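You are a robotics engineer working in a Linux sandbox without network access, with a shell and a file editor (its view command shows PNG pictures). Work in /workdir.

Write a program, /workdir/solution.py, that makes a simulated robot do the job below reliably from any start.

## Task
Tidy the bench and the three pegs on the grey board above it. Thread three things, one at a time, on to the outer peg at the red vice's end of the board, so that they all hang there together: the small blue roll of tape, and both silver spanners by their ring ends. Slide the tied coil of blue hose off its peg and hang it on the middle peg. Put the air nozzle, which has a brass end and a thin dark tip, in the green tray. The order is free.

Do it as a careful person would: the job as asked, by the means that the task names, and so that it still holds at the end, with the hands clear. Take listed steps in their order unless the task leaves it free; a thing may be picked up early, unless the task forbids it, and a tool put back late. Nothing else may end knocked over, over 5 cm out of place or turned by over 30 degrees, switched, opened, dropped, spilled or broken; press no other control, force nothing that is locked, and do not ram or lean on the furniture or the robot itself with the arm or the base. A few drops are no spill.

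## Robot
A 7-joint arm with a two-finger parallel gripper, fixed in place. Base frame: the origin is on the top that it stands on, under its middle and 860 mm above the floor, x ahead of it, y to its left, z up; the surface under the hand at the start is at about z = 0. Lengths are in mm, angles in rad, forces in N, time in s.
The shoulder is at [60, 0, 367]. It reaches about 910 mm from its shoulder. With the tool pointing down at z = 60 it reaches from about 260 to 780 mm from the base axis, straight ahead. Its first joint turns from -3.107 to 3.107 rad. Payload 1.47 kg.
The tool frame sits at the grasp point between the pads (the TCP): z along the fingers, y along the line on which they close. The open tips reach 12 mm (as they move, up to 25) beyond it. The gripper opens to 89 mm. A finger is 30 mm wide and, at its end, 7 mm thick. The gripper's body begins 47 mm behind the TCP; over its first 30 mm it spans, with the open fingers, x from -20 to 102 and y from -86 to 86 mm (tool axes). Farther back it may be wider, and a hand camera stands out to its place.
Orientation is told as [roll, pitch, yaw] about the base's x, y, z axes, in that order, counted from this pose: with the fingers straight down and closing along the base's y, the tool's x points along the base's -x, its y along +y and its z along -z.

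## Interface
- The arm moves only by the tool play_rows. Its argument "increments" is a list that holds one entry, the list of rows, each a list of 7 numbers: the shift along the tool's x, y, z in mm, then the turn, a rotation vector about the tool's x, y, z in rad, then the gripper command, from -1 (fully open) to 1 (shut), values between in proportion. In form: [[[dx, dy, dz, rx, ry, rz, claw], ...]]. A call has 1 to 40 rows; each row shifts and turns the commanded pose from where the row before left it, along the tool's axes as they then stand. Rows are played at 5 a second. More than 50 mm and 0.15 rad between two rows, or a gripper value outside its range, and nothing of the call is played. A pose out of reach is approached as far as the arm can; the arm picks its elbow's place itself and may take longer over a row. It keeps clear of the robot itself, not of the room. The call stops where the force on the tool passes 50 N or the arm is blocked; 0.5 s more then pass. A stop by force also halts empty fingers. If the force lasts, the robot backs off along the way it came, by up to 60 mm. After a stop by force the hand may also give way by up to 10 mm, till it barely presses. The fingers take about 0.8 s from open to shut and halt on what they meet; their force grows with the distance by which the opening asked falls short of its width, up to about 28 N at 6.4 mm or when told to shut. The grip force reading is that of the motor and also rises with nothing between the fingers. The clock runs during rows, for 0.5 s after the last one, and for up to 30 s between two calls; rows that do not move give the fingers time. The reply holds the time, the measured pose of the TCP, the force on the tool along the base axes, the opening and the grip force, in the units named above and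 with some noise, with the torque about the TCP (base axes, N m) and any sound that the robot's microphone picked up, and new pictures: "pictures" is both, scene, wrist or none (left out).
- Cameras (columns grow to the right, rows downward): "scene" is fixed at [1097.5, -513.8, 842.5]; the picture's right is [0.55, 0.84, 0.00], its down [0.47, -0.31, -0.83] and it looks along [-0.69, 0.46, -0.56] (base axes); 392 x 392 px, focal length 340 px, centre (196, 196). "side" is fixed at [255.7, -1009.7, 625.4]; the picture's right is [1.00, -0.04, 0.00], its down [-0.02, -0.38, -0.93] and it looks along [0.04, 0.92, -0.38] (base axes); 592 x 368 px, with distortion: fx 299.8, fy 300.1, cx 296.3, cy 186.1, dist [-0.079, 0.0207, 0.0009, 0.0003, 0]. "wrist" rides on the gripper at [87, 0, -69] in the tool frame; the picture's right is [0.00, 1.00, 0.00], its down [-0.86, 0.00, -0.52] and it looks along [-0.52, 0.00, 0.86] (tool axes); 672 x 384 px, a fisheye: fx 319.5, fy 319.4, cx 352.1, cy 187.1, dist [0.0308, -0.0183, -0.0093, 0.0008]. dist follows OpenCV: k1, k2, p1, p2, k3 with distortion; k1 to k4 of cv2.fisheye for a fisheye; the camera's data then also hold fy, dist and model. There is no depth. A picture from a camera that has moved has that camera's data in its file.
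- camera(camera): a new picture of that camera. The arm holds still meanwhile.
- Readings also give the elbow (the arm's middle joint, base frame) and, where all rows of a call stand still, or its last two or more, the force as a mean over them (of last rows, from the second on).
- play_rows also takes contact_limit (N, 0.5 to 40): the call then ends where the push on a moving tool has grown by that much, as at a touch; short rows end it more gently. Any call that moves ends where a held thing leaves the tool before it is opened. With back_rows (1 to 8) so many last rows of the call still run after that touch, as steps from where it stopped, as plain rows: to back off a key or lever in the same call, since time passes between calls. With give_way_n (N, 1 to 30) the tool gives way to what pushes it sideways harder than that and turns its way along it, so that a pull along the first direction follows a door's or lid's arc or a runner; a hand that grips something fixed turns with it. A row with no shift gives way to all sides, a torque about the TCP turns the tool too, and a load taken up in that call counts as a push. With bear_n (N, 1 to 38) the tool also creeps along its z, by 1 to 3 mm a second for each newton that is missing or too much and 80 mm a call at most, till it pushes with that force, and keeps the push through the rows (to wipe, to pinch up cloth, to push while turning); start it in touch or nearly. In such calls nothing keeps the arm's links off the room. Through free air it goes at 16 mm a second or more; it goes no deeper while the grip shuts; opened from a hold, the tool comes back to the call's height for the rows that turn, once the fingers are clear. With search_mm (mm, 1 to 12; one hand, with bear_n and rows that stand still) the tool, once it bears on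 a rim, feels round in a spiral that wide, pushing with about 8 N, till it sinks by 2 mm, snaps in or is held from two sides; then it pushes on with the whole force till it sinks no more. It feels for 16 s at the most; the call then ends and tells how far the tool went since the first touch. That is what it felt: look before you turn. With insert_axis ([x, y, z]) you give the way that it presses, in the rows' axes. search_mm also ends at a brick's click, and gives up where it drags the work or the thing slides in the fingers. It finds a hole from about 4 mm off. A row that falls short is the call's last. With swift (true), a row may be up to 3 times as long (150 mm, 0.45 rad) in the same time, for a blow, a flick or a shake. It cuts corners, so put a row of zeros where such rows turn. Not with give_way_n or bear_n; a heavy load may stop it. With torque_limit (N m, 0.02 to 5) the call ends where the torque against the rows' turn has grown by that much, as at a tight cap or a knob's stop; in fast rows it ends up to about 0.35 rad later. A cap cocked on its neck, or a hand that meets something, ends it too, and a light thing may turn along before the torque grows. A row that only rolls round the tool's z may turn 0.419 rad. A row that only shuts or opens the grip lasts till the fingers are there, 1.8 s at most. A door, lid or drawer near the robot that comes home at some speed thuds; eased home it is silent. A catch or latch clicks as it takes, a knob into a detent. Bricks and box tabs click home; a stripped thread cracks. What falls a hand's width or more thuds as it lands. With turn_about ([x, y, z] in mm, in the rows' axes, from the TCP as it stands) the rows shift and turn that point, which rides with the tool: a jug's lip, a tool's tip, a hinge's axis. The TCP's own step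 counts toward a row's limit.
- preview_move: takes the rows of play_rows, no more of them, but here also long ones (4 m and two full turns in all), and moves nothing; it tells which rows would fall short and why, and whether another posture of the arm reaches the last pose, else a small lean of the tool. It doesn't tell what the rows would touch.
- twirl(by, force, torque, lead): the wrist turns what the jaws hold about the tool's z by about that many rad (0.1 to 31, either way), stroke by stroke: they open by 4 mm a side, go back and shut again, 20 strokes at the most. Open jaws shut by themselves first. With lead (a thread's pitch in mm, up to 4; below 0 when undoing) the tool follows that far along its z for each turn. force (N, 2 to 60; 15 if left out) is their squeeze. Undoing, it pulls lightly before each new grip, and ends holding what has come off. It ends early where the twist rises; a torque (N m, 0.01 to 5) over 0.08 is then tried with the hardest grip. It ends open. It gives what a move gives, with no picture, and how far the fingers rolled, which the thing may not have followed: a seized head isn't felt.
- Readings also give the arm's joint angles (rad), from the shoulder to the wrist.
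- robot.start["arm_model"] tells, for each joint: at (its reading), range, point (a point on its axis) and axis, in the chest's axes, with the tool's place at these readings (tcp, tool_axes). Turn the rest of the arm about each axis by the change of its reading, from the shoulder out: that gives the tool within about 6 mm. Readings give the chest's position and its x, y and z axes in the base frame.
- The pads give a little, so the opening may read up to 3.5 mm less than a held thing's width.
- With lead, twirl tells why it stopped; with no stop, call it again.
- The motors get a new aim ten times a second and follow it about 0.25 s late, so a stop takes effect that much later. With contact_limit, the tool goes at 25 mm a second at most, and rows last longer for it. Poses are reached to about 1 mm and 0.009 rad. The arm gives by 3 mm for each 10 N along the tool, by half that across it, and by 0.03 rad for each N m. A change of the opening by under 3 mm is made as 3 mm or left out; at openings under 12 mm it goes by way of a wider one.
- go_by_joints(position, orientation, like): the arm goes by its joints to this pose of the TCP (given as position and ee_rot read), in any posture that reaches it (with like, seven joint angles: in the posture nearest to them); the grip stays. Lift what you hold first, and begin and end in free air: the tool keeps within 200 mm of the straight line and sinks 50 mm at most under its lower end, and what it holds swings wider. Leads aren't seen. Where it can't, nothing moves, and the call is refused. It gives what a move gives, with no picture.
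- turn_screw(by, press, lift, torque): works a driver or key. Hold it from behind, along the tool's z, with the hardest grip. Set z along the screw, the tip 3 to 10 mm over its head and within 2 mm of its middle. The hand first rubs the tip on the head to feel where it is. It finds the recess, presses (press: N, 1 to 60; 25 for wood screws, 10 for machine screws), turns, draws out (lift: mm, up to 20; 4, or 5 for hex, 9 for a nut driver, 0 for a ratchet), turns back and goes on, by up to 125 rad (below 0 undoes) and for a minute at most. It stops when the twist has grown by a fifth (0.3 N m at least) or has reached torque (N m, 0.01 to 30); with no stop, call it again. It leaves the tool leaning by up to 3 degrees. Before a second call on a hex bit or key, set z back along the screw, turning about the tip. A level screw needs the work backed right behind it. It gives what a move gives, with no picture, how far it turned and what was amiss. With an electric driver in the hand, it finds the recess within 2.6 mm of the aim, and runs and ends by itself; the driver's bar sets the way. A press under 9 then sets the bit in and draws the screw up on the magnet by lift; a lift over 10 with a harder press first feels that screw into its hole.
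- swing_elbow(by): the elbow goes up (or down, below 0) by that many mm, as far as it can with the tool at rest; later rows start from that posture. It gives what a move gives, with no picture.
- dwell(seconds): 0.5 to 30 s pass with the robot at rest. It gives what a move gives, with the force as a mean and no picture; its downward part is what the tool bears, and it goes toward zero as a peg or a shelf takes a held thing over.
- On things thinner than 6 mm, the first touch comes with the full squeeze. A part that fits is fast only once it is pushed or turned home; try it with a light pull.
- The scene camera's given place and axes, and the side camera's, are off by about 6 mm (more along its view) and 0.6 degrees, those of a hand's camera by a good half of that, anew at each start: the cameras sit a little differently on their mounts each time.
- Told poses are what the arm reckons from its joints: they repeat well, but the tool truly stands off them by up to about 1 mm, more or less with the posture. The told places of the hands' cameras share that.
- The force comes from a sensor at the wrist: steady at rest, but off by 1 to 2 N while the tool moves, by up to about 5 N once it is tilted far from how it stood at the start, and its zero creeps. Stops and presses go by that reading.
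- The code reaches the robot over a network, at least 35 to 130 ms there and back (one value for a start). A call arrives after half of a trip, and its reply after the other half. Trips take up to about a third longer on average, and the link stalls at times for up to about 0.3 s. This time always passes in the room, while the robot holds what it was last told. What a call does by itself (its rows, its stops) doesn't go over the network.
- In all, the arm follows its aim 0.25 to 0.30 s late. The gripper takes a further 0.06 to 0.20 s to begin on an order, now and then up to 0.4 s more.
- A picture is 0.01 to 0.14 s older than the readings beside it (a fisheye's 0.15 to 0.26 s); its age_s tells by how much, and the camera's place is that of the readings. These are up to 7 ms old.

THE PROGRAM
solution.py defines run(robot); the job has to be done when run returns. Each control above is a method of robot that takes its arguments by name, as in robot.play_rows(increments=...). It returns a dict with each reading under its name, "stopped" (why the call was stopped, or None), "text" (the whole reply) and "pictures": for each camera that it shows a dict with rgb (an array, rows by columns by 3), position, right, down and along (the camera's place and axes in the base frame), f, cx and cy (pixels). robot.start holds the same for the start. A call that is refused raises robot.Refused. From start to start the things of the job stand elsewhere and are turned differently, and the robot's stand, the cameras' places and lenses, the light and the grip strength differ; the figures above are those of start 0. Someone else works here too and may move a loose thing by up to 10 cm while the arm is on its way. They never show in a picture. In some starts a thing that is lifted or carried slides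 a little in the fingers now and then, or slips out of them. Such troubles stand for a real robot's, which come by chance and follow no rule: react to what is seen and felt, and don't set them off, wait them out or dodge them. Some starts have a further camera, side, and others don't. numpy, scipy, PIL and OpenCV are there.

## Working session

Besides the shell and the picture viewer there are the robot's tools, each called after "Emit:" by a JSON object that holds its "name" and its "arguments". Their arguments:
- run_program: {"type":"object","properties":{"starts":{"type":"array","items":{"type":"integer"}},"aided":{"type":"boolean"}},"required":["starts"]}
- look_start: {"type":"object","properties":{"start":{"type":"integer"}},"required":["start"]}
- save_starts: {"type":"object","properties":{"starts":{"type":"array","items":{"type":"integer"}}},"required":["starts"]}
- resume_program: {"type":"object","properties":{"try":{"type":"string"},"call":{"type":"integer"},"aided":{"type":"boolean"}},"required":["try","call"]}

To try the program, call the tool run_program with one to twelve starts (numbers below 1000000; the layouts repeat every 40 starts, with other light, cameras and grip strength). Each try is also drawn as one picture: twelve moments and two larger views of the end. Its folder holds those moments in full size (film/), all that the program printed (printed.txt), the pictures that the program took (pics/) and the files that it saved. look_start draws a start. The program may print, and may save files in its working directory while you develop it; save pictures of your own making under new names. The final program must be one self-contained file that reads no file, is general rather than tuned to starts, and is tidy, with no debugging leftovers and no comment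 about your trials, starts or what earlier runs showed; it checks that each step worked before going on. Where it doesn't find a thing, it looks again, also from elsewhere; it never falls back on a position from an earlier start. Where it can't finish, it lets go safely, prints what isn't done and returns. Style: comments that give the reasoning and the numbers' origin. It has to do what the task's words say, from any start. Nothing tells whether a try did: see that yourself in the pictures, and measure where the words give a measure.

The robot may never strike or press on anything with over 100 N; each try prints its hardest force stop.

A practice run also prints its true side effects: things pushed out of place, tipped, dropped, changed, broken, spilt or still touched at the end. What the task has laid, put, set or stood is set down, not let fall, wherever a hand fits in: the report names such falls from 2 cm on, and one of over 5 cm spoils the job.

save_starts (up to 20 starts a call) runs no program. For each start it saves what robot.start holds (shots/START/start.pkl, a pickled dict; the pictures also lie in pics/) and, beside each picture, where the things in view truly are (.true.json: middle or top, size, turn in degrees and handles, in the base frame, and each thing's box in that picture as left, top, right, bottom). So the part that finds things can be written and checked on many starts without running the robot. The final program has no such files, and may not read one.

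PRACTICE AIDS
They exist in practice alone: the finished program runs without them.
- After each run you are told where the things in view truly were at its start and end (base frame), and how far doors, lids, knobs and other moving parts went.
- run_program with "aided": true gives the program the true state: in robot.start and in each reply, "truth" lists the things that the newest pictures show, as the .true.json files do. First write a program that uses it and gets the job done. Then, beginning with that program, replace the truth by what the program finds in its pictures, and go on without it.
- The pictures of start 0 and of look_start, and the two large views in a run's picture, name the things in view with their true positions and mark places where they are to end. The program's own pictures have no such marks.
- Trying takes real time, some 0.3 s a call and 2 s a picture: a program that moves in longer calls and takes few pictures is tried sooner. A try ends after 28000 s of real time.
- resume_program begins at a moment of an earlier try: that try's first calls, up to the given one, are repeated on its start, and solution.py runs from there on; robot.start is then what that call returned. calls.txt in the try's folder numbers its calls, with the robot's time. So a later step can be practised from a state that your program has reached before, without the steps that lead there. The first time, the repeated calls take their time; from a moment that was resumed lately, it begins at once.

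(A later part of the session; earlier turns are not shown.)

Emit:
{"name": "run_program", "arguments": {"starts": [50,74,67,46,48,49,52,54,55,58,59,61]}}

```text
start 50: the program ran to its end; ended at 685 s after 380 calls; force stops 0; side effects: none; picture: runs/022_start50/film.png
truly, at the start (base frame, mm): insulating tape middle [408.0, -64.0, 10.0], turned -144.0 degrees; right peg top [520.0, 580.0, 463.0], turned 0.0 degrees; spanner middle [274.0, 65.0, 4.0], turned 145.0 degrees; spanner middle [568.0, 79.0, 4.0], turned -33.0 degrees; tied hose coil middle [200.0, 582.0, 405.0], turned 0.0 degrees; middle peg top [360.0, 580.0, 463.0], turned 0.0 degrees; brass air nozzle middle [451.0, 435.0, 7.0], turned 96.0 degrees; green pass tray middle [674.0, -81.0, 15.0], turned 35.0 degrees
truly, at the end (base frame, mm): insulating tape middle [519.0, 573.0, 446.0], turned -161.0 degrees; right peg top [520.0, 580.0, 463.0], turned 0.0 degrees; spanner middle [521.0, 588.0, 380.0], turned -57.0 degrees; spanner middle [521.0, 600.0, 380.0], turned -65.0 degrees; tied hose coil middle [361.0, 595.0, 405.0], turned 0.0 degrees; middle peg top [360.0, 580.0, 463.0], turned 0.0 degrees; brass air nozzle middle [675.0, -82.0, 11.0], turned 75.0 degrees; green pass tray middle [674.0, -81.0, 15.0], turned 35.0 degrees; gauge plunger middle [390.0, 350.0, 125.0], slid to -0.0 (shut 0.0, open 40.0); throttle knob middle [160.0, 385.0, 41.0], turned to 90.0 degrees (shut -90.0, open 90.0)
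truly, parts that move: red air valve lever turns from 90 (shut) to 0 (open) degrees: 0 at the start, 0 to 0 on the way, 0 at the end; gauge plunger slides from 0 (shut) to 40 (open) mm: -0 at the start, -0 to -0 on the way, -0 at the end; hand valve lever turns from -20 (shut) to 20 (open) degrees: -20 at the start, -20 to -20 on the way, -20 at the end; vice jaw slides from 0 (shut) to 80 (open) mm: -0 at the start, -0 to -0 on the way, -0 at the end; test cylinder rod slides from 0 (shut) to 60 (open) mm: 0 at the start, 0 to 0 on the way, 0 at the end; throttle knob turns from -90 (shut) to 90 (open) degrees: 90 at the start, 90 to 90 on the way, 90 at the end; blue release sleeve slides from 0 (shut) to 5 (open) mm: -0 at the start, -0 to -0 on the way, -0 at the end; vice screw bar turns from 0 (shut) to 200 (open) degrees: -0 at the start, -0 to -0 on the way, -0 at the end
 684.8  END views 53 cpu 92

start 74: the program ran to its end; ended at 761 s after 447 calls; force stops 0; side effects: none; picture: runs/022_start74/film.png
truly, at the start (base frame, mm): insulating tape middle [327.0, -131.0, 10.0], turned -149.0 degrees; right peg top [672.0, 149.0, 463.0], turned -45.0 degrees; spanner middle [169.0, 77.0, 4.0], turned 158.0 degrees; spanner middle [428.0, -109.0, 4.0], turned -45.0 degrees; tied hose coil middle [447.0, 377.0, 405.0], turned -45.0 degrees; middle peg top [559.0, 262.0, 463.0], turned -45.0 degrees; brass air nozzle middle [542.0, 213.0, 7.0], turned 150.0 degrees; green pass tray middle [260.0, -372.0, 15.0], turned 87.0 degrees
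truly, at the end (base frame, mm): insulating tape middle [666.0, 143.0, 450.0], turned -43.0 degrees; right peg top [672.0, 149.0, 463.0], turned -45.0 degrees; spanner middle [675.0, 151.0, 380.0], turned -54.0 degrees; spanner middle [690.0, 166.0, 380.0], turned -105.0 degrees; tied hose coil middle [564.0, 267.0, 405.0], turned -45.0 degrees; middle peg top [559.0, 262.0, 463.0], turned -45.0 degrees; brass air nozzle middle [260.0, -371.0, 11.0], turned 43.0 degrees; green pass tray middle [260.0, -371.0, 15.0], turned 87.0 degrees; gauge plunger middle [417.0, 78.0, 125.0], slid to -0.0 (shut 0.0, open 40.0); vice jaw middle [799.0, -134.0, 70.0], slid to -0.0 (shut 0.0, open 80.0); vice screw bar middle [852.0, -187.0, 46.0], turned to -0.0 degrees (shut 0.0, open 200.0)
truly, parts that move: gauge plunger slides from 0 (shut) to 40 (open) mm: -0 at the start, -0 to -0 on the way, -0 at the end; hand valve lever turns from -20 (shut) to 20 (open) degrees: -20 at the start, -20 to -20 on the way, -20 at the end; vice jaw slides from 0 (shut) to 80 (open) mm: -0 at the start, -0 to -0 on the way, -0 at the end; red air valve lever turns from 90 (shut) to 0 (open) degrees: 0 at the start, 0 to 0 on the way, 0 at the end; test cylinder rod slides from 0 (shut) to 60 (open) mm: 0 at the start, 0 to 0 on the way, 0 at the end; throttle knob turns from -90 (shut) to 90 (open) degrees: 90 at the start, 90 to 90 on the way, 90 at the end; vice screw bar turns from 0 (shut) to 200 (open) degrees: -0 at the start, -0 to -0 on the way, -0 at the end; blue release sleeve slides from 0 (shut) to 5 (open) mm: -0 at the start, -0 to -0 on the way, -0 at the end
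 492.6    ! lay_aside() Failed('stopped in row 14: the held thing left the tool; the commanded pose is now the measured one')
 588.5   ! thread(39.50) Failed('the spanner has slipped out of the fingers')
 760.8  END views 58 cpu 94

start 67: the program ran to its end; ended at 792 s after 503 calls; force stops 0; side effects: none; picture: runs/022_start67/film.png
truly, at the start (base frame, mm): insulating tape middle [281.0, 178.0, 10.0], turned 144.0 degrees; right peg top [502.0, -318.0, 463.0], turned -135.0 degrees; spanner middle [431.0, 205.0, 4.0], turned 89.0 degrees; spanner middle [310.0, -10.0, 4.0], turned 92.0 degrees; tied hose coil middle [730.0, -94.0, 405.0], turned -135.0 degrees; middle peg top [615.0, -205.0, 463.0], turned -135.0 degrees; brass air nozzle middle [431.0, -185.0, 7.0], turned 5.0 degrees; green pass tray middle [189.0, 88.0, 15.0], turned -46.0 degrees
truly, at the end (base frame, mm): insulating tape middle [497.0, -313.0, 446.0], turned 45.0 degrees; right peg top [502.0, -318.0, 463.0], turned -135.0 degrees; spanner middle [507.0, -324.0, 380.0], turned 170.0 degrees; spanner middle [519.0, -335.0, 380.0], turned 127.0 degrees; tied hose coil middle [621.0, -210.0, 405.0], turned -135.0 degrees; middle peg top [615.0, -205.0, 463.0], turned -135.0 degrees; brass air nozzle middle [187.0, 85.0, 11.0], turned 174.0 degrees; green pass tray middle [188.0, 89.0, 15.0], turned -46.0 degrees; gauge plunger middle [431.0, -64.0, 125.0], slid to -0.0 (shut 0.0, open 40.0); vice jaw middle [219.0, -446.0, 70.0], slid to -0.0 (shut 0.0, open 80.0); vice screw bar middle [166.0, -499.0, 46.0], turned to -0.0 degrees (shut 0.0, open 200.0)
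truly, parts that move: gauge plunger slides from 0 (shut) to 40 (open) mm: -0 at the start, -0 to -0 on the way, -0 at the end; vice jaw slides from 0 (shut) to 80 (open) mm: -0 at the start, -0 to -0 on the way, -0 at the end; throttle knob turns from -90 (shut) to 90 (open) degrees: 90 at the start, 90 to 90 on the way, 90 at the end; test cylinder rod slides from 0 (shut) to 60 (open) mm: 0 at the start, 0 to 0 on the way, 0 at the end; hand valve lever turns from -20 (shut) to 20 (open) degrees: -20 at the start, -20 to -20 on the way, -20 at the end; red air valve lever turns from 90 (shut) to 0 (open) degrees: 0 at the start, 0 to 0 on the way, 0 at the end; blue release sleeve slides from 0 (shut) to 5 (open) mm: -0 at the start, -0 to -0 on the way, -0 at the end; vice screw bar turns from 0 (shut) to 200 (open) degrees: -0 at the start, -0 to -0 on the way, -0 at the end
 406.7   ! take(spanner ) Failed('the fingers stand 0 mm apart, so they have not got the spanner')
 792.1  END views 53 cpu 76

start 46: the program ran to its end; ended at 1448 s after 750 calls; force stops 0; side effects: none; picture: runs/022_start46/film.png
truly, at the start (base frame, mm): insulating tape middle [358.0, -75.0, 10.0], turned 67.0 degrees; right peg top [470.0, 580.0, 463.0], turned 0.0 degrees; spanner middle [284.0, 76.0, 4.0], turned 156.0 degrees; spanner middle [506.0, 209.0, 4.0], turned -117.0 degrees; tied hose coil middle [150.0, 582.0, 405.0], turned 0.0 degrees; middle peg top [310.0, 580.0, 463.0], turned 0.0 degrees; brass air nozzle middle [337.0, 198.0, 7.0], turned 122.0 degrees; green pass tray middle [569.0, 24.0, 15.0], turned -99.0 degrees
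truly, at the end (base frame, mm): insulating tape middle [470.0, 584.0, 449.0], turned -178.0 degrees; right peg top [470.0, 580.0, 463.0], turned 0.0 degrees; spanner middle [693.0, 233.0, 7.0], turned 140.0 degrees; spanner middle [470.0, 596.0, 380.0], turned -3.0 degrees; tied hose coil middle [310.0, 591.0, 405.0], turned 0.0 degrees; middle peg top [310.0, 580.0, 463.0], turned 0.0 degrees; brass air nozzle middle [570.0, 24.0, 11.0], turned 122.0 degrees; green pass tray middle [569.0, 24.0, 15.0], turned -99.0 degrees; pliers middle [-249.0, -120.0, 8.0], turned 0.0 degrees
truly, parts that move: gauge plunger slides from 0 (shut) to 40 (open) mm: -0 at the start, -0 to -0 on the way, -0 at the end; hand valve lever turns from -20 (shut) to 20 (open) degrees: -20 at the start, -20 to -20 on the way, -20 at the end; vice jaw slides from 0 (shut) to 80 (open) mm: -0 at the start, -0 to -0 on the way, -0 at the end; red air valve lever turns from 90 (shut) to 0 (open) degrees: 0 at the start, 0 to 0 on the way, 0 at the end; test cylinder rod slides from 0 (shut) to 60 (open) mm: 0 at the start, 0 to 0 on the way, 0 at the end; throttle knob turns from -90 (shut) to 90 (open) degrees: 90 at the start, 90 to 90 on the way, 90 at the end; blue release sleeve slides from 0 (shut) to 5 (open) mm: -0 at the start, -0 to -0 on the way, -0 at the end; vice screw bar turns from 0 (shut) to 200 (open) degrees: -0 at the start, -0 to -0 on the way, -0 at the end
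ded pose is now the measured one')
 539.5    ! begin() Failed('the held thing left the tool; the commanded pose is now the measured one')
 586.1   ! take(spanner ) Failed('stopped in row 9: the held thing left the tool; the commanded pose is now the measured one')
 643.5    ! begin() Failed('the held thing left the tool; the commanded pose is now the measured one')
 689.2   ! take(spanner ) Failed('stopped in row 13: the held thing left the tool; the commanded pose is now the measured one')
1003.3   ! take(spanner ) Missing('no spanner is to be seen on the bench')
1003.3  ! hang(spanner 2) Missing('no spanner is to be seen on the bench')
1447.5   ! take(spanner ) Missing('no spanner is to be seen on the bench')
1447.5  ! hang(spanner 2) Missing('no spanner is to be seen on the bench')
Not done: both spanners on the peg (no spanner is to be seen on the bench)
1447.5  END views 133 cpu 323

start 48: the program ran to its end; ended at 729 s after 411 calls; force stops 0; side effects: none; picture: runs/022_start48/film.png
truly, at the start (base frame, mm): insulating tape middle [260.0, -12.0, 10.0], turned -129.0 degrees; right peg top [420.0, 580.0, 463.0], turned 0.0 degrees; spanner middle [230.0, 97.0, 4.0], turned 157.0 degrees; spanner middle [521.0, 194.0, 4.0], turned -122.0 degrees; tied hose coil middle [100.0, 582.0, 405.0], turned 0.0 degrees; middle peg top [260.0, 580.0, 463.0], turned 0.0 degrees; brass air nozzle middle [392.0, 479.0, 7.0], turned -71.0 degrees; green pass tray middle [436.0, 42.0, 15.0], turned 6.0 degrees
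truly, at the end (base frame, mm): insulating tape middle [420.0, 578.0, 449.0], turned 2.0 degrees; right peg top [420.0, 580.0, 463.0], turned 0.0 degrees; spanner middle [421.0, 590.0, 380.0], turned 3.0 degrees; spanner middle [421.0, 601.0, 380.0], turned -46.0 degrees; tied hose coil middle [260.0, 583.0, 405.0], turned -2.0 degrees; middle peg top [260.0, 580.0, 463.0], turned 0.0 degrees; brass air nozzle middle [435.0, 41.0, 11.0], turned -39.0 degrees; green pass tray middle [436.0, 42.0, 15.0], turned 6.0 degrees; gauge plunger middle [290.0, 350.0, 125.0], slid to -0.0 (shut 0.0, open 40.0); vice jaw middle [710.0, 470.0, 70.0], slid to -0.0 (shut 0.0, open 80.0); vice screw bar middle [785.0, 470.0, 46.0], turned to -0.0 degrees (shut 0.0, open 200.0)
truly, parts that move: gauge plunger slides from 0 (shut) to 40 (open) mm: -0 at the start, -0 to -0 on the way, -0 at the end; hand valve lever turns from -20 (shut) to 20 (open) degrees: -20 at the start, -20 to -20 on the way, -20 at the end; vice jaw slides from 0 (shut) to 80 (open) mm: -0 at the start, -0 to -0 on the way, -0 at the end; vice screw bar turns from 0 (shut) to 200 (open) degrees: -0 at the start, -0 to -0 on the way, -0 at the end; test cylinder rod slides from 0 (shut) to 60 (open) mm: 0 at the start, 0 to 0 on the way, 0 at the end; throttle knob turns from -90 (shut) to 90 (open) degrees: 90 at the start, 90 to 90 on the way, 90 at the end; red air valve lever turns from 90 (shut) to 0 (open) degrees: 0 at the start, 0 to 0 on the way, 0 at the end
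 204.2   ! take(nozzle ) Failed('stopped in row 8: the held thing left the tool; the commanded pose is now the measured one')
 261.1   ! take(nozzle ) Failed('stopped in row 4: the held thing left the tool; the commanded pose is now the measured one')
 585.5   ! take(tape ) Failed('the fingers stand 24 mm apart, so they have not got the tape')
 729.0  END views 56 cpu 67

start 49: the program ran to its end; ended at 1279 s after 830 calls; force stops 0; side effects: none; picture: runs/022_start49/film.png
truly, at the start (base frame, mm): insulating tape middle [314.0, 15.0, 10.0], turned -79.0 degrees; right peg top [470.0, 580.0, 463.0], turned 0.0 degrees; spanner middle [228.0, 128.0, 4.0], turned -95.0 degrees; spanner middle [519.0, 175.0, 4.0], turned 4.0 degrees; tied hose coil middle [150.0, 582.0, 405.0], turned 0.0 degrees; middle peg top [310.0, 580.0, 463.0], turned 0.0 degrees; brass air nozzle middle [445.0, 401.0, 7.0], turned -68.0 degrees; green pass tray middle [540.0, -66.0, 15.0], turned 34.0 degrees
truly, at the end (base frame, mm): insulating tape middle [470.0, 570.0, 446.0], turned -1.0 degrees; right peg top [470.0, 580.0, 463.0], turned 0.0 degrees; spanner middle [470.0, 588.0, 380.0], turned -81.0 degrees; spanner middle [470.0, 602.0, 380.0], turned -71.0 degrees; tied hose coil middle [311.0, 592.0, 405.0], turned 0.0 degrees; middle peg top [310.0, 580.0, 463.0], turned 0.0 degrees; brass air nozzle middle [534.0, -67.0, 11.0], turned -102.0 degrees; green pass tray middle [540.0, -64.0, 15.0], turned 35.0 degrees; gauge plunger middle [340.0, 350.0, 125.0], slid to -0.0 (shut 0.0, open 40.0); throttle knob middle [110.0, 385.0, 41.0], turned to 90.0 degrees (shut -90.0, open 90.0)
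truly, parts that move: red air valve lever turns from 90 (shut) to 0 (open) degrees: 0 at the start, 0 to 0 on the way, 0 at the end; gauge plunger slides from 0 (shut) to 40 (open) mm: -0 at the start, -0 to -0 on the way, -0 at the end; hand valve lever turns from -20 (shut) to 20 (open) degrees: -20 at the start, -20 to -20 on the way, -20 at the end; vice jaw slides from 0 (shut) to 80 (open) mm: -0 at the start, -0 to -0 on the way, -0 at the end; vice screw bar turns from 0 (shut) to 200 (open) degrees: -0 at the start, -0 to -0 on the way, -0 at the end; test cylinder rod slides from 0 (shut) to 60 (open) mm: 0 at the start, 0 to 0 on the way, 0 at the end; throttle knob turns from -90 (shut) to 90 (open) degrees: 90 at the start, 90 to 90 on the way, 90 at the end; blue release sleeve slides from 0 (shut) to 5 (open) mm: -0 at the start, -0 to -0 on the way, -0 at the end
 593.5   ! take(spanner ) Failed('the spanner was never where it had been seen')
 869.9   ! take(spanner ) Failed('the spanner was never where it had been seen')
1279.2  END views 80 cpu 162

start 52: the program ran to its end; ended at 655 s after 386 calls; force stops 0; side effects: none; picture: runs/022_start52/film.png
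truly, at the start (base frame, mm): insulating tape middle [253.0, -204.0, 10.0], turned 96.0 degrees; right peg top [778.0, 43.0, 463.0], turned -45.0 degrees; spanner middle [250.0, -8.0, 4.0], turned -107.0 degrees; spanner middle [502.0, -249.0, 4.0], turned 75.0 degrees; tied hose coil middle [553.0, 271.0, 405.0], turned -45.0 degrees; middle peg top [665.0, 156.0, 463.0], turned -45.0 degrees; brass air nozzle middle [605.0, -138.0, 7.0], turned -12.0 degrees; green pass tray middle [502.0, -450.0, 15.0], turned -72.0 degrees
truly, at the end (base frame, mm): insulating tape middle [772.0, 37.0, 446.0], turned 133.0 degrees; right peg top [778.0, 43.0, 463.0], turned -45.0 degrees; spanner middle [792.0, 56.0, 380.0], turned -85.0 degrees; spanner middle [783.0, 47.0, 380.0], turned -99.0 degrees; tied hose coil middle [672.0, 162.0, 405.0], turned -45.0 degrees; middle peg top [665.0, 156.0, 463.0], turned -45.0 degrees; brass air nozzle middle [509.0, -452.0, 11.0], turned -32.0 degrees; green pass tray middle [502.0, -450.0, 15.0], turned -72.0 degrees; gauge plunger middle [523.0, -28.0, 125.0], slid to -0.0 (shut 0.0, open 40.0)
truly, parts that move: gauge plunger slides from 0 (shut) to 40 (open) mm: -0 at the start, -0 to -0 on the way, -0 at the end; hand valve lever turns from -20 (shut) to 20 (open) degrees: -20 at the start, -20 to -20 on the way, -20 at the end; throttle knob turns from -90 (shut) to 90 (open) degrees: 90 at the start, 90 to 90 on the way, 90 at the end; test cylinder rod slides from 0 (shut) to 60 (open) mm: 0 at the start, 0 to 0 on the way, 0 at the end; vice jaw slides from 0 (shut) to 80 (open) mm: -0 at the start, -0 to -0 on the way, -0 at the end; vice screw bar turns from 0 (shut) to 200 (open) degrees: -0 at the start,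 -0 to -0 on the way, -0 at the end; red air valve lever turns from 90 (shut) to 0 (open) degrees: 0 at the start, 0 to 0 on the way, 0 at the end; blue release sleeve slides from 0 (shut) to 5 (open) mm: -0 at the start, -0 to -0 on the way, -0 at the end
 200.8   ! take(nozzle ) Failed('stopped in row 6: the held thing left the tool; the commanded pose is now the measured one')
 654.6  END views 50 cpu 58

start 54: the program ran to its end; ended at 619 s after 347 calls; force stops 0; side effects: none; picture: runs/022_start54/film.png
truly, at the start (base frame, mm): insulating tape middle [309.0, -45.0, 10.0], turned 30.0 degrees; right peg top [470.0, 580.0, 463.0], turned 0.0 degrees; spanner middle [279.0, 95.0, 4.0], turned 52.0 degrees; spanner middle [421.0, 167.0, 4.0], turned -126.0 degrees; tied hose coil middle [150.0, 582.0, 405.0], turned 0.0 degrees; middle peg top [310.0, 580.0, 463.0], turned 0.0 degrees; brass air nozzle middle [511.0, 300.0, 7.0], turned -175.0 degrees; green pass tray middle [600.0, 23.0, 15.0], turned 37.0 degrees
truly, at the end (base frame, mm): insulating tape middle [470.0, 574.0, 446.0], turned 2.0 degrees; right peg top [470.0, 580.0, 463.0], turned 0.0 degrees; spanner middle [471.0, 587.0, 380.0], turned -59.0 degrees; spanner middle [471.0, 602.0, 380.0], turned 0.0 degrees; tied hose coil middle [311.0, 598.0, 405.0], turned -3.0 degrees; middle peg top [310.0, 580.0, 463.0], turned 0.0 degrees; brass air nozzle middle [600.0, 24.0, 11.0], turned 81.0 degrees; green pass tray middle [600.0, 23.0, 15.0], turned 37.0 degrees; gauge plunger middle [340.0, 350.0, 125.0], slid to -0.0 (shut 0.0, open 40.0); throttle knob middle [110.0, 385.0, 41.0], turned to 90.0 degrees (shut -90.0, open 90.0)
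truly, parts that move: gauge plunger slides from 0 (shut) to 40 (open) mm: -0 at the start, -0 to -0 on the way, -0 at the end; hand valve lever turns from -20 (shut) to 20 (open) degrees: -20 at the start, -20 to -20 on the way, -20 at the end; vice jaw slides from 0 (shut) to 80 (open) mm: -0 at the start, -0 to -0 on the way, -0 at the end; red air valve lever turns from 90 (shut) to 0 (open) degrees: 0 at the start, 0 to 0 on the way, 0 at the end; test cylinder rod slides from 0 (shut) to 60 (open) mm: 0 at the start, 0 to 0 on the way, 0 at the end; throttle knob turns from -90 (shut) to 90 (open) degrees: 90 at the start, 90 to 90 on the way, 90 at the end; vice screw bar turns from 0 (shut) to 200 (open) degrees: -0 at the start, -0 to -0 on the way, -0 at the end
 183.9   ! take(nozzle ) Failed('stopped in row 15: the held thing left the tool; the commanded pose is now the measured one')
 619.2  END views 49 cpu 59

start 55: the program ran to its end; ended at 1479 s after 818 calls; force stops 0; side effects: spanner on the floor; picture: runs/022_start55/film.png
truly, at the start (base frame, mm): insulating tape middle [289.0, 12.0, 10.0], turned 151.0 degrees; right peg top [520.0, 580.0, 463.0], turned 0.0 degrees; spanner middle [262.0, 118.0, 4.0], turned -15.0 degrees; spanner middle [424.0, 158.0, 4.0], turned -118.0 degrees; tied hose coil middle [200.0, 582.0, 405.0], turned 0.0 degrees; middle peg top [360.0, 580.0, 463.0], turned 0.0 degrees; brass air nozzle middle [538.0, 353.0, 7.0], turned 11.0 degrees; green pass tray middle [665.0, 14.0, 15.0], turned 116.0 degrees
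truly, at the end (base frame, mm): insulating tape middle [520.0, 582.0, 446.0], turned -179.0 degrees; right peg top [520.0, 580.0, 463.0], turned 0.0 degrees; spanner middle [521.0, 599.0, 380.0], turned -49.0 degrees; spanner middle [338.0, 646.0, -856.0], turned 122.0 degrees; tied hose coil middle [361.0, 591.0, 405.0], turned 0.0 degrees; middle peg top [360.0, 580.0, 463.0], turned 0.0 degrees; brass air nozzle middle [673.0, 13.0, 11.0], turned -22.0 degrees; green pass tray middle [665.0, 14.0, 15.0], turned 116.0 degrees; pliers middle [-238.0, -58.0, 8.0], turned 0.0 degrees; parts scale tare button middle [-445.0, -96.0, 19.0], slid to -0.0 (shut 0.0, open 2.0)
truly, parts that move: red air valve lever turns from 90 (shut) to 0 (open) degrees: 0 at the start, 0 to 0 on the way, 0 at the end; gauge plunger slides from 0 (shut) to 40 (open) mm: -0 at the start, -0 to -0 on the way, -0 at the end; hand valve lever turns from -20 (shut) to 20 (open) degrees: -20 at the start, -20 to -20 on the way, -20 at the end; vice jaw slides from 0 (shut) to 80 (open) mm: -0 at the start, -0 to -0 on the way, -0 at the end; vice screw bar turns from 0 (shut) to 200 (open) degrees: -0 at the start, -0 to -0 on the way, -0 at the end; throttle knob turns from -90 (shut) to 90 (open) degrees: 90 at the start, 90 to 90 on the way, 90 at the end; test cylinder rod slides from 0 (shut) to 60 (open) mm: 0 at the start, 0 to 0 on the way, 0 at the end; blue release sleeve slides from 0 (shut) to 5 (open) mm: -0 at the start, -0 to -0 on the way, -0 at the end
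ake(spanner ) Failed('stopped in row 9: the held thing left the tool; the commanded pose is now the measured one')
 338.6   ! thread(52.50) Failed('stopped in row 6: the held thing left the tool; the commanded pose is now the measured one')
 425.1   ! take(spanner ) Failed('stopped in row 8: the held thing left the tool; the commanded pose is now the measured one')
 502.0   ! take(spanner ) Failed('stopped in row 14: the held thing left the tool; the commanded pose is now the measured one')
 938.2   ! take(spanner ) Missing('no spanner is to be seen on the bench')
 938.2  ! hang(spanner 2) Missing('no spanner is to be seen on the bench')
1479.4   ! take(spanner ) Missing('no spanner is to be seen on the bench')
1479.4  ! hang(spanner 2) Missing('no spanner is to be seen on the bench')
Not done: both spanners on the peg (no spanner is to be seen on the bench)
1479.4  END views 121 cpu 334

start 58: the program ran to its end; ended at 598 s after 347 calls; force stops 0; side effects: none; picture: runs/022_start58/film.png
truly, at the start (base frame, mm): insulating tape middle [407.0, -4.0, 10.0], turned 162.0 degrees; right peg top [470.0, 580.0, 463.0], turned 0.0 degrees; spanner middle [280.0, 121.0, 4.0], turned -49.0 degrees; spanner middle [449.0, 153.0, 4.0], turned 93.0 degrees; tied hose coil middle [150.0, 582.0, 405.0], turned 0.0 degrees; middle peg top [310.0, 580.0, 463.0], turned 0.0 degrees; brass air nozzle middle [579.0, 314.0, 7.0], turned -67.0 degrees; green pass tray middle [648.0, -28.0, 15.0], turned -48.0 degrees
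truly, at the end (base frame, mm): insulating tape middle [470.0, 570.0, 446.0], turned -179.0 degrees; right peg top [470.0, 580.0, 463.0], turned 0.0 degrees; spanner middle [471.0, 587.0, 380.0], turned -53.0 degrees; spanner middle [471.0, 602.0, 380.0], turned -54.0 degrees; tied hose coil middle [310.0, 588.0, 405.0], turned 0.0 degrees; middle peg top [310.0, 580.0, 463.0], turned 0.0 degrees; brass air nozzle middle [647.0, -25.0, 11.0], turned -91.0 degrees; green pass tray middle [648.0, -28.0, 15.0], turned -48.0 degrees; gauge plunger middle [340.0, 350.0, 125.0], slid to -0.0 (shut 0.0, open 40.0); throttle knob middle [110.0, 385.0, 41.0], turned to 90.0 degrees (shut -90.0, open 90.0)
truly, parts that move: gauge plunger slides from 0 (shut) to 40 (open) mm: -0 at the start, -0 to -0 on the way, -0 at the end; hand valve lever turns from -20 (shut) to 20 (open) degrees: -20 at the start, -20 to -20 on the way, -20 at the end; throttle knob turns from -90 (shut) to 90 (open) degrees: 90 at the start, 90 to 90 on the way, 90 at the end; vice jaw slides from 0 (shut) to 80 (open) mm: -0 at the start, -0 to -0 on the way, -0 at the end; red air valve lever turns from 90 (shut) to 0 (open) degrees: 0 at the start, 0 to 0 on the way, 0 at the end; test cylinder rod slides from 0 (shut) to 60 (open) mm: 0 at the start, 0 to 0 on the way, 0 at the end; vice screw bar turns from 0 (shut) to 200 (open) degrees: -0 at the start, -0 to -0 on the way, -0 at the end
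 597.6  END views 46 cpu 48

start 59: the program ran to its end; ended at 1647 s after 887 calls; force stops 0; side effects: brass nozzle on the floor; good tray was pushed out of place; good tray was dropped, not set down; picture: runs/022_start59/film.png
truly, at the start (base frame, mm): insulating tape middle [318.0, -50.0, 10.0], turned 15.0 degrees; right peg top [520.0, 580.0, 463.0], turned 0.0 degrees; spanner middle [238.0, 89.0, 4.0], turned 88.0 degrees; spanner middle [490.0, 215.0, 4.0], turned 168.0 degrees; tied hose coil middle [200.0, 582.0, 405.0], turned 0.0 degrees; middle peg top [360.0, 580.0, 463.0], turned 0.0 degrees; brass air nozzle middle [624.0, 81.0, 7.0], turned -143.0 degrees; green pass tray middle [704.0, -45.0, 15.0], turned 94.0 degrees
truly, at the end (base frame, mm): insulating tape middle [519.0, 572.0, 450.0], turned 0.0 degrees; right peg top [520.0, 580.0, 463.0], turned 0.0 degrees; spanner middle [521.0, 584.0, 380.0], turned -12.0 degrees; spanner middle [521.0, 602.0, 380.0], turned -44.0 degrees; tied hose coil middle [360.0, 597.0, 405.0], turned 0.0 degrees; middle peg top [360.0, 580.0, 463.0], turned 0.0 degrees; brass air nozzle middle [1183.0, 220.0, -853.0], turned 161.0 degrees; green pass tray middle [947.0, -879.0, -845.0], turned -149.0 degrees; gauge plunger middle [390.0, 350.0, 125.0], slid to -0.0 (shut 0.0, open 40.0); throttle knob middle [160.0, 385.0, 41.0], turned to 90.0 degrees (shut -90.0, open 90.0)
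truly, parts that move: gauge plunger slides from 0 (shut) to 40 (open) mm: -0 at the start, -0 to -0 on the way, -0 at the end; hand valve lever turns from -20 (shut) to 20 (open) degrees: -20 at the start, -20 to -20 on the way, -20 at the end; vice jaw slides from 0 (shut) to 80 (open) mm: -0 at the start, -0 to -0 on the way, -0 at the end; red air valve lever turns from 90 (shut) to 0 (open) degrees: 0 at the start, 0 to 0 on the way, 0 at the end; test cylinder rod slides from 0 (shut) to 60 (open) mm: 0 at the start, 0 to 0 on the way, 0 at the end; throttle knob turns from -90 (shut) to 90 (open) degrees: 90 at the start, 90 to 90 on the way, 90 at the end; blue release sleeve slides from 0 (shut) to 5 (open) mm: -0 at the start, -0 to -0 on the way, -0 at the end; parts scale tare button slides from 0 (shut) to 2 (open) mm: -0 at the start, -0 to -0 on the way, -0 at the end
 206.8   ! take(nozzle ) Failed('stopped in row 9: the held thing left the tool; the commanded pose is now the measured one')
 345.5   ! survey( 0) Failed('the held thing left the tool; the commanded pose is now the measured one')
 720.7  ! tidy_nozzle() Missing('no tray is to be seen on the bench')
 922.5   ! thread(39.50) Failed('the spanner has slipped out of the fingers')
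1626.0  ! tidy_nozzle() Missing('no tray is to be seen on the bench')
Not done: the nozzle in the tray (no tray is to be seen on the bench)
1647.0  END views 141 cpu 385

start 61: the program ran to its end; ended at 733 s after 411 calls; force stops 0; side effects: none; picture: runs/022_start61/film.png
truly, at the start (base frame, mm): insulating tape middle [434.0, 14.0, 10.0], turned -71.0 degrees; right peg top [570.0, 580.0, 463.0], turned 0.0 degrees; spanner middle [244.0, 107.0, 4.0], turned -168.0 degrees; spanner middle [471.0, 207.0, 4.0], turned -65.0 degrees; tied hose coil middle [250.0, 582.0, 405.0], turned 0.0 degrees; middle peg top [410.0, 580.0, 463.0], turned 0.0 degrees; brass air nozzle middle [662.0, 286.0, 7.0], turned -143.0 degrees; green pass tray middle [629.0, 7.0, 15.0], turned 21.0 degrees
truly, at the end (base frame, mm): insulating tape middle [570.0, 572.0, 446.0], turned -2.0 degrees; right peg top [570.0, 580.0, 463.0], turned 0.0 degrees; spanner middle [570.0, 588.0, 380.0], turned -76.0 degrees; spanner middle [571.0, 601.0, 380.0], turned -64.0 degrees; tied hose coil middle [411.0, 592.0, 405.0], turned 0.0 degrees; middle peg top [410.0, 580.0, 463.0], turned 0.0 degrees; brass air nozzle middle [632.0, 10.0, 11.0], turned 159.0 degrees; green pass tray middle [629.0, 7.0, 15.0], turned 21.0 degrees; gauge plunger middle [440.0, 350.0, 125.0], slid to -0.0 (shut 0.0, open 40.0); throttle knob middle [210.0, 385.0, 41.0], turned to 90.0 degrees (shut -90.0, open 90.0); test cylinder rod middle [194.0, 460.0, 40.0], slid to 0.0 (shut 0.0, open 60.0)
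truly, parts that move: gauge plunger slides from 0 (shut) to 40 (open) mm: -0 at the start, -0 to -0 on the way, -0 at the end; hand valve lever turns from -20 (shut) to 20 (open) degrees: -20 at the start, -20 to -20 on the way, -20 at the end; vice jaw slides from 0 (shut) to 80 (open) mm: -0 at the start, -0 to -0 on the way, -0 at the end; vice screw bar turns from 0 (shut) to 200 (open) degrees: -0 at the start, -0 to -0 on the way, -0 at the end; test cylinder rod slides from 0 (shut) to 60 (open) mm: 0 at the start, 0 to 0 on the way, 0 at the end; throttle knob turns from -90 (shut) to 90 (open) degrees: 90 at the start, 90 to 90 on the way, 90 at the end; red air valve lever turns from 90 (shut) to 0 (open) degrees: 0 at the start, 0 to 0 on the way, 0 at the end; blue release sleeve slides from 0 (shut) to 5 (open) mm: -0 at the start, -0 to -0 on the way, -0 at the end
 319.7   ! thread(52.50) Failed("the spanner's ring is not to be seen in the hand")
 732.5  END views 53 cpu 54
```

```bash
cd /workdir; awk '$1>150 && $1<400' runs/022_start59/log.txt | cut -c1-250
```

```text
 158.9  seen {'spanner': ['0.90 [488.3 217.6   0. ]/-12', '0.86 [234.6  89.2   0. ]/-93'], 'tape': ['0.86 [320.2 -45.1   0. ]/0'], 'nozzle': ['0.96 [622.   86.5   0. ]/38'], 'tray': ['0.88 [702.5 -39.8   0. ]/94']} vice (np.float64(31040.0), array([7
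 158.9  > tidy_nozzle()
 158.9   > take(nozzle )
 175.9    begin() = Way(0.7 cr0.0 end=[622.   86.5  26.3] z=[   0.    0. -100.] x-142 n=3) 
 176.8    spot nozzle [622.   86.5   0. ]/38 -> [627.8  81.1   0. ]/37 0.96
 181.2    begin() = Way(0.7 cr0.0 end=[627.8  81.1  26.3] z=[   0.    0. -100.] x-143 n=3) 
 182.1    spot nozzle [627.8  81.1   0. ]/37 -> [627.9  80.9   0. ]/37 0.98
 193.8    spot nozzle [627.9  80.9   0. ]/37 -> [628.9  83.7   0. ]/37 0.99
 199.7     stop: stopped in row 9: the force on the tool changed by as much as was aske F [ 0.1 -0.2  0.4] at [629.4  84.2  24.1]
 199.7    settle([[628.9  83.7  26.3]/-143] 1.85) = -0.35 
 206.8    stop: stopped in row 9: the held thing left the tool; the commanded pose is  F [ 0.1 -0.4  0.1] at [629.9  83.9  96. ]
 206.8   ! take(nozzle ) Failed('stopped in row 9: the held thing left the tool; the commanded pose is now the measured one')
 206.8  ! tidy_nozzle() Failed('stopped in row 9: the held thing left the tool; the commanded pose is now the measured one')
 206.8  > recover()
 230.9   round [629.8  83.9  95.8] {'spanner': ['0.90 [488.3 217.6   0. ]/-12', '0.86 [234.6  89.2   0. ]/-93'], 'tape': ['0.86 [320.2 -45.1   0. ]/0'], 'nozzle': ['0.95 [656.5  23.2   0. ]/22'], 'tray': ['0.90 [702.3 -41.5   0. ]/94']}
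 230.9  > tidy_nozzle()
 230.9   > take(nozzle )
 242.3    begin() = Way(3.1 cr0.0 end=[678.1  29.5  29.3] z=[-26.  -1. -97.] x2 n=3) 
 243.2    spot nozzle [656.5  23.2   0. ]/22 -> [656.6  23.3   0. ]/22 0.95
 255.9    spot nozzle [656.6  23.3   0. ]/22 -> [654.2  20.9   0. ]/22 0.92
 261.3     stop: stopped in row 6: the force on the tool changed by as much as was aske F [ 0.5 -0.4  0.1] at [675.4  26.2  29.5]
 261.3    settle([[675.7  27.4  29.3]/2] 3.13) = 3.31 
 274.8    grip nozzle True w 18.5 moved [ 0.4 -3.7 -0.1] [0.  0.  3.1]
 284.2   begin() = Way(0.0 cr0.0 end=[714.8 -60.4  32.3] z=[-18.  19. -97.] x-47 n=3) 
 285.1   spot tray [702.3 -41.5   0. ]/94 -> None 
 290.9   round [702.3 -41.5   0. ] {'spanner': ['0.92 [487.7 220.8   0. ]/-11', '0.86 [234.6  89.2   0. ]/-93'], 'tape': ['0.86 [320.2 -45.1   0. ]/0'], 'nozzle': ['0.85 [508.3 -11.7   0. ]/-2'], 'tray': ['0.59 [489.4 -69.5   0. ]/-2']}
 300.5   begin() = Way(0.0 cr0.0 end=[509.5 -59.   32.3] z=[-21. -16. -97.] x37 n=3) 
 301.4   spot tray [489.4 -69.5   0. ]/-2 -> None 
 317.4   round [489.4 -69.5   0. ] {'spanner': ['0.92 [487.7 220.8   0. ]/-11', '0.86 [234.6  89.2   0. ]/-93'], 'tape': ['0.86 [320.2 -45.1   0. ]/0'], 'nozzle': [], 'tray': []}
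 317.4   > survey( 0)
 345.5   ! survey( 0) Failed('the held thing left the tool; the commanded pose is now the measured one')
 345.5  ! tidy_nozzle() Failed('the held thing left the tool; the commanded pose is now the measured one')
 345.5  > recover()
 366.7   round [638.3   3.9 387.1] {'spanner': ['0.94 [488.5 219.5   0. ]/-11', '0.86 [234.6  89.2   0. ]/-93'], 'tape': ['0.86 [320.2 -45.1   0. ]/0'], 'nozzle': [], 'tray': []}
 366.7  > tidy_nozzle()
 399.4   round [489.4 -69.5   0. ] {'spanner': ['0.94 [488.5 219.5   0. ]/-11', '0.86 [234.6  89.2   0. ]/-93'], 'tape': ['0.88 [315.5 -46.9   0. ]/0'], 'nozzle': [], 'tray': []}
 399.4   > survey( 0)
```

```bash
cd /workdir; awk '$1>380 && $1<760' runs/022_start46/log.txt | grep -v "fit_ring\|  stop: stopped in row .: the force" | cut -c1-220; echo; awk '$1>270 && $1<560' runs/022_start55/log.txt | grep -v "fit_ring\|  stop: stopped in row .: the force"| cut -c1-220
```

```text
 392.0   spanners_hanging() = 1 
 392.0   tape_hanging() = 0 
 392.0  > hang(spanner 2)
 392.0   > take(spanner )
 404.0    begin() = Way(0.6 cr0.0 end=[306.9  68.7  26.2] z=[   0.    0. -100.] x-25 n=5) 
 404.9    spot spanner [288.8  77.3   0. ]/-25 -> [290.1  75.5   0. ]/-25 0.87
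 417.4    spot spanner [290.1  75.5   0. ]/-25 -> None 
 437.4    round [290.1  75.5   0. ] {'spanner': ['0.84 [289.1  77.1   0. ]/-25'], 'tape': ['0.88 [360.4 -74.6   0. ]/0'], 'nozzle': ['0.88 [572.7  21.8   0. ]/-58'], 'tray': ['0.85 [571.9  23.1   0. ]/80']}
 447.1    begin() = Way(2.0 cr0.0 end=[307.3  68.7  26.2] z=[   0.    0. -100.] x-5 n=3) 
 447.9    spot spanner [289.1  77.1   0. ]/-25 -> [290.3  75.8   0. ]/-25 0.85
 460.9    spot spanner [290.3  75.8   0. ]/-25 -> [288.3  76.    0. ]/-26 0.83
 467.4    settle([[306.4  67.3  26.2]/-6] 2.63) = 0.10 
 473.7    stop: stopped in row 6: the held thing left the tool; the commanded pose is  F [-0.2 -0.1 -0.3] at [306.2  67.8  72.9]
 473.7   ! take(spanner ) Failed('stopped in row 6: the held thing left the tool; the commanded pose is now the measured one')
 473.7  ! hang(spanner 2) Failed('stopped in row 6: the held thing left the tool; the commanded pose is now the measured one')
 473.7  > recover()
 491.1   round [306.4  67.8  72.8] {'spanner': ['0.91 [288.1  73.    0. ]/0'], 'tape': ['0.88 [360.4 -74.9   0. ]/0'], 'nozzle': ['0.88 [572.7  21.8   0. ]/-58'], 'tray': ['0.85 [571.9  23.1   0. ]/80']}
 491.1  > hang(spanner 2)
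 491.1   > take(spanner )
 500.6    begin() = Way(0.0 cr0.0 end=[308.1  73.   26.2] z=[   0.    0. -100.] x0 n=3) 
 501.4    spot spanner [288.1  73.    0. ]/0 -> [289.5  72.5   0. ]/-0 0.88
 513.9    spot spanner [289.5  72.5   0. ]/-0 -> [287.1  72.    0. ]/-0 0.87
 520.4    settle([[307.1  72.   26.2]/-0] 1.50) = 0.37 
 528.2    grip spanner True w 13.2 moved [-2.4  1.   0. ] [0. 0. 0.]
 532.2   > thread(39.50)
 539.5     SWING from [1.85, -0.7, -0.78, 2.31, 2.4, -0.89, -1.94] to [1.39, 0.12, -0.89, 2.08, 1.93, 1.2, -2.2] got [1.64, -0.39, -0.77, 2.26, 2.12, -0.12, -1.9] [462.1 332.7 435. ]
 539.5    ! begin() Failed('the held thing left the tool; the commanded pose is now the measured one')
 539.5   ! thread(39.50) Failed('the held thing left the tool; the commanded pose is now the measured one')
 539.5  ! hang(spanner 2) Failed('the held thing left the tool; the commanded pose is now the measured one')
 539.5  > recover()
 550.9   round [462.3 332.4 435. ] {'spanner': ['0.82 [635.3 334.2   0. ]/16'], 'tape': ['0.88 [360.4 -74.9   0. ]/0'], 'nozzle': ['0.88 [572.7  21.8   0. ]/-58'], 'tray': ['0.85 [571.9  23.1   0. ]/80']}
 550.9  > hang(spanner 2)
 550.9   > take(spanner )
 560.1    begin() = Way(1.6 cr0.7 end=[639.4 335.3  29.3] z=[ 25.   7. -97.] x16 n=3) 
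 561.0    spot spanner [635.3 334.2   0. ]/16 -> [637.7 334.4   0. ]/15 0.91
 573.0    spot spanner [637.7 334.4   0. ]/15 -> [636.  334.3   0. ]/15 0.90
 579.5    settle([[640.1 335.4  29.3]/15] 1.48) = -0.77 
 586.1    stop: stopped in row 9: the held thing left the tool; the commanded pose is  F [-0.2  0.1 -0.3] at [623.1 330.5  96.5]
 586.1   ! take(spanner ) Failed('stopped in row 9: the held thing left the tool; the commanded pose is now the measured one')
 586.1  ! hang(spanner 2) Failed('stopped in row 9: the held thing left the tool; the commanded pose is now the measured one')
 586.1  > recover()
 601.7   round [623.2 330.5  96.4] {'spanner': ['0.92 [625.5 317.    0. ]/-6'], 'tape': ['0.88 [360.4 -74.9   0. ]/0'], 'nozzle': ['0.88 [572.7  21.8   0. ]/-58'], 'tray': ['0.85 [571.9  23.1   0. ]/80']}
 601.7  > hang(spanner 2)
 601.7   > take(spanner )
 611.8    begin() = Way(0.8 cr0.1 end=[644.6 315.1  29.3] z=[ 26.  -3. -97.] x-6 n=3) 
 612.6    spot spanner [625.5 317.    0. ]/-6 -> [626.9 316.1   0. ]/-6 0.91
 624.6    spot spanner [626.9 316.1   0. ]/-6 -> [625.4 316.3   0. ]/-6 0.93
 631.0    settle([[644.6 314.2  29.3]/-6] 1.48) = -0.77 
 638.1    grip spanner True w 13.2 moved [-0.6  1.  -0.2] [0. 0. 0.]
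 641.9   > thread(39.50)
 643.5     SWING from [0.69, 0.48, -0.17, 1.52, -0.1, 0.94, 0.7] to [0.6, 0.25, -0.24, 1.6, 0.23, 0.99, 0.08] got [0.63, 0.42, -0.13, 1.54, -0.04, 0.96, 0.55] [627.3 303.8 332.6]
 643.5    ! begin() Failed('the held thing left the tool; the commanded pose is now the measured one')
 643.5   ! thread(39.50) Failed('the held thing left the tool; the commanded pose is now the measured one')
 643.5  ! hang(spanner 2) Failed('the held thing left the tool; the commanded pose is now the measured one')
 643.5  > recover()
 649.1   round [627.3 303.7 332.5] {'spanner': ['0.90 [614.1 293.3   0. ]/-5'], 'tape': ['0.88 [360.4 -74.9   0. ]/0'], 'nozzle': ['0.88 [572.7  21.8   0. ]/-58'], 'tray': ['0.85 [571.9  23.1   0. ]/80']}
 649.1  > hang(spanner 2)
 649.1   > take(spanner )
 658.1    begin() = Way(0.0 cr0.0 end=[634.  291.6  26.2] z=[   0.    0. -100.] x-5 n=3) 
 658.9    spot spanner [614.1 293.3   0. ]/-5 -> [615.1 291.7   0. ]/-5 0.90
 671.4    spot spanner [615.1 291.7   0. ]/-5 -> [612.9 292.2   0. ]/-5 0.84
 678.1    settle([[632.8 290.5  26.2]/-5] 1.50) = -0.63 
 685.9    grip spanner True w 13.2 moved [-1.3  0.8 -0.4] [0. 1. 0.]
 689.2    stop: stopped in row 13: the held thing left the tool; the commanded pose is F [-0.2  0.1 -0.2] at [634.2 290.4 282.8]
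 689.2   ! take(spanner ) Failed('stopped in row 13: the held thing left the tool; the commanded pose is now the measured one')
 689.2  ! hang(spanner 2) Failed('stopped in row 13: the held thing left the tool; the commanded pose is now the measured one')
 689.2  > recover()
 714.1   round [634.4 290.5 283. ] {'spanner': [], 'tape': ['0.88 [360.4 -74.9   0. ]/0'], 'nozzle': ['0.88 [572.7  21.8   0. ]/-58'], 'tray': ['0.85 [571.9  23.1   0. ]/80']}
 714.1  > hang(spanner 2)
 714.1   > take(spanner )
 735.4    round [634.4 290.5 283. ] {'spanner': [], 'tape': ['0.88 [360.4 -74.9   0. ]/0'], 'nozzle': ['0.88 [572.7  21.8   0. ]/-58'], 'tray': ['0.85 [571.9  23.1   0. ]/80']}
 735.4    > survey( 0)

 283.5   round [431.1 176.2  96.1] {'spanner': ['0.88 [424.2 166.6   0. ]/59', '0.83 [255.7 119.8   0. ]/165'], 'tape': ['0.86 [287.5  15.3   0. ]/0'], 'nozzle': ['0.94 [669.6  16.7   0. ]/158'], 'tray': ['0.87 [663.9  1
 283.5  > hang(spanner 1)
 283.5   > take(spanner )
 292.3    begin() = Way(0.0 cr0.0 end=[434.6 183.7  26.2] z=[   0.    0. -100.] x59 n=3) 
 293.1    spot spanner [424.2 166.6   0. ]/59 -> [424.1 166.1   0. ]/59 0.86
 306.1    spot spanner [424.1 166.1   0. ]/59 -> [424.4 165.4   0. ]/58 0.90
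 312.9    settle([[434.9 182.4  26.2]/58] 1.50) = 0.27 
 321.1    grip spanner True w 13.3 moved [ 1.  -1.6  0. ] [0. 0. 0.]
 324.8   > thread(52.50)
 335.5    begin() = Way(0.0 cr0.0 end=[518.9 580.9 404.5] z=[ -0. 100.   0.] x0 n=6) 
 336.3    grip spanner True w 13.3 moved [ 0.3  0.2 -0.3] [0. 1. 0.]
 338.6    stop: stopped in row 6: the held thing left the tool; the commanded pose is  F [-0.3  0.   0.1] at [519.  475.  447.6]
 338.6   ! thread(52.50) Failed('stopped in row 6: the held thing left the tool; the commanded pose is now the measured one')
 338.6  ! hang(spanner 1) Failed('stopped in row 6: the held thing left the tool; the commanded pose is now the measured one')
 338.6  > recover()
 369.0   round [519.2 474.6 447.4] {'spanner': ['0.83 [255.7 119.8   0. ]/165'], 'tape': ['0.86 [287.5  15.3   0. ]/0'], 'nozzle': ['0.94 [669.6  16.7   0. ]/158'], 'tray': ['0.87 [663.9  16.6   0. ]/116']}
 369.0  > hang(spanner 1)
 384.0   spanners_hanging() = 0 
 384.0   tape_hanging() = 0 
 384.0   > take(spanner )
 396.5    begin() = Way(0.8 cr0.0 end=[237.1 124.8  29.3] z=[-25.   7. -97.] x165 n=3) 
 397.3    spot spanner [255.7 119.8   0. ]/165 -> [259.9 118.1   0. ]/166 0.82
 409.5    spot spanner [259.9 118.1   0. ]/166 -> [259.9 117.8   0. ]/166 0.85
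 415.9    settle([[241.3 122.6  29.3]/166] 1.48) = 0.13 
 422.9    grip spanner True w 13.3 moved [-0.8 -0.2 -0.7] [0. 1. 0.]
 425.1    stop: stopped in row 8: the held thing left the tool; the commanded pose is  F [ 0.2  0.3 -0.3] at [256.5 118.6 215.6]
 425.1   ! take(spanner ) Failed('stopped in row 8: the held thing left the tool; the commanded pose is now the measured one')
 425.1  ! hang(spanner 1) Failed('stopped in row 8: the held thing left the tool; the commanded pose is now the measured one')
 425.1  > recover()
 446.1   round [256.4 118.8 215.5] {'spanner': ['0.74 [273.9 113.6   0. ]/169'], 'tape': ['0.88 [286.6  13.4   0. ]/0'], 'nozzle': ['0.94 [669.6  16.7   0. ]/158'], 'tray': ['0.87 [663.9  16.6   0. ]/116']}
 446.1  > hang(spanner 1)
 446.1   > take(spanner )
 471.2    begin() = Way(0.8 cr0.0 end=[255.  117.4  29.3] z=[-25.   5. -97.] x169 n=3) 
 472.1    spot spanner [273.9 113.6   0. ]/169 -> [276.7 111.5   0. ]/169 0.82
 484.3    spot spanner [276.7 111.5   0. ]/169 -> [276.5 111.7   0. ]/169 0.84
 490.5    settle([[257.6 115.5  29.3]/169] 1.48) = -0.07 
 498.4    grip spanner True w 13.3 moved [-0.2 -0.6 -0.5] [0. 1. 0.]
 502.0    stop: stopped in row 14: the held thing left the tool; the commanded pose is F [ 0.1  0.1 -0.6] at [273.5 113.4 307.2]
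 502.0   ! take(spanner ) Failed('stopped in row 14: the held thing left the tool; the commanded pose is now the measured one')
 502.0  ! hang(spanner 1) Failed('stopped in row 14: the held thing left the tool; the commanded pose is now the measured one')
 502.0  > recover()
 526.8   round [273.5 113.4 307.2] {'spanner': ['0.76 [289.6 108.5   0. ]/175'], 'tape': ['0.88 [286.6  13.4   0. ]/0'], 'nozzle': ['0.94 [669.6  16.7   0. ]/158'], 'tray': ['0.87 [663.9  16.6   0. ]/116']}
 526.8  > hang(spanner 1)
 526.8   > take(spanner )
 545.7    begin() = Way(0.8 cr0.0 end=[270.4 110.1  29.3] z=[-26.   2. -97.] x175 n=3) 
 546.5    spot spanner [289.6 108.5   0. ]/175 -> [291.8 106.1   0. ]/175 0.81
 558.6    spot spanner [291.8 106.1   0. ]/175 -> [292.1 106.8   0. ]/176 0.86
```

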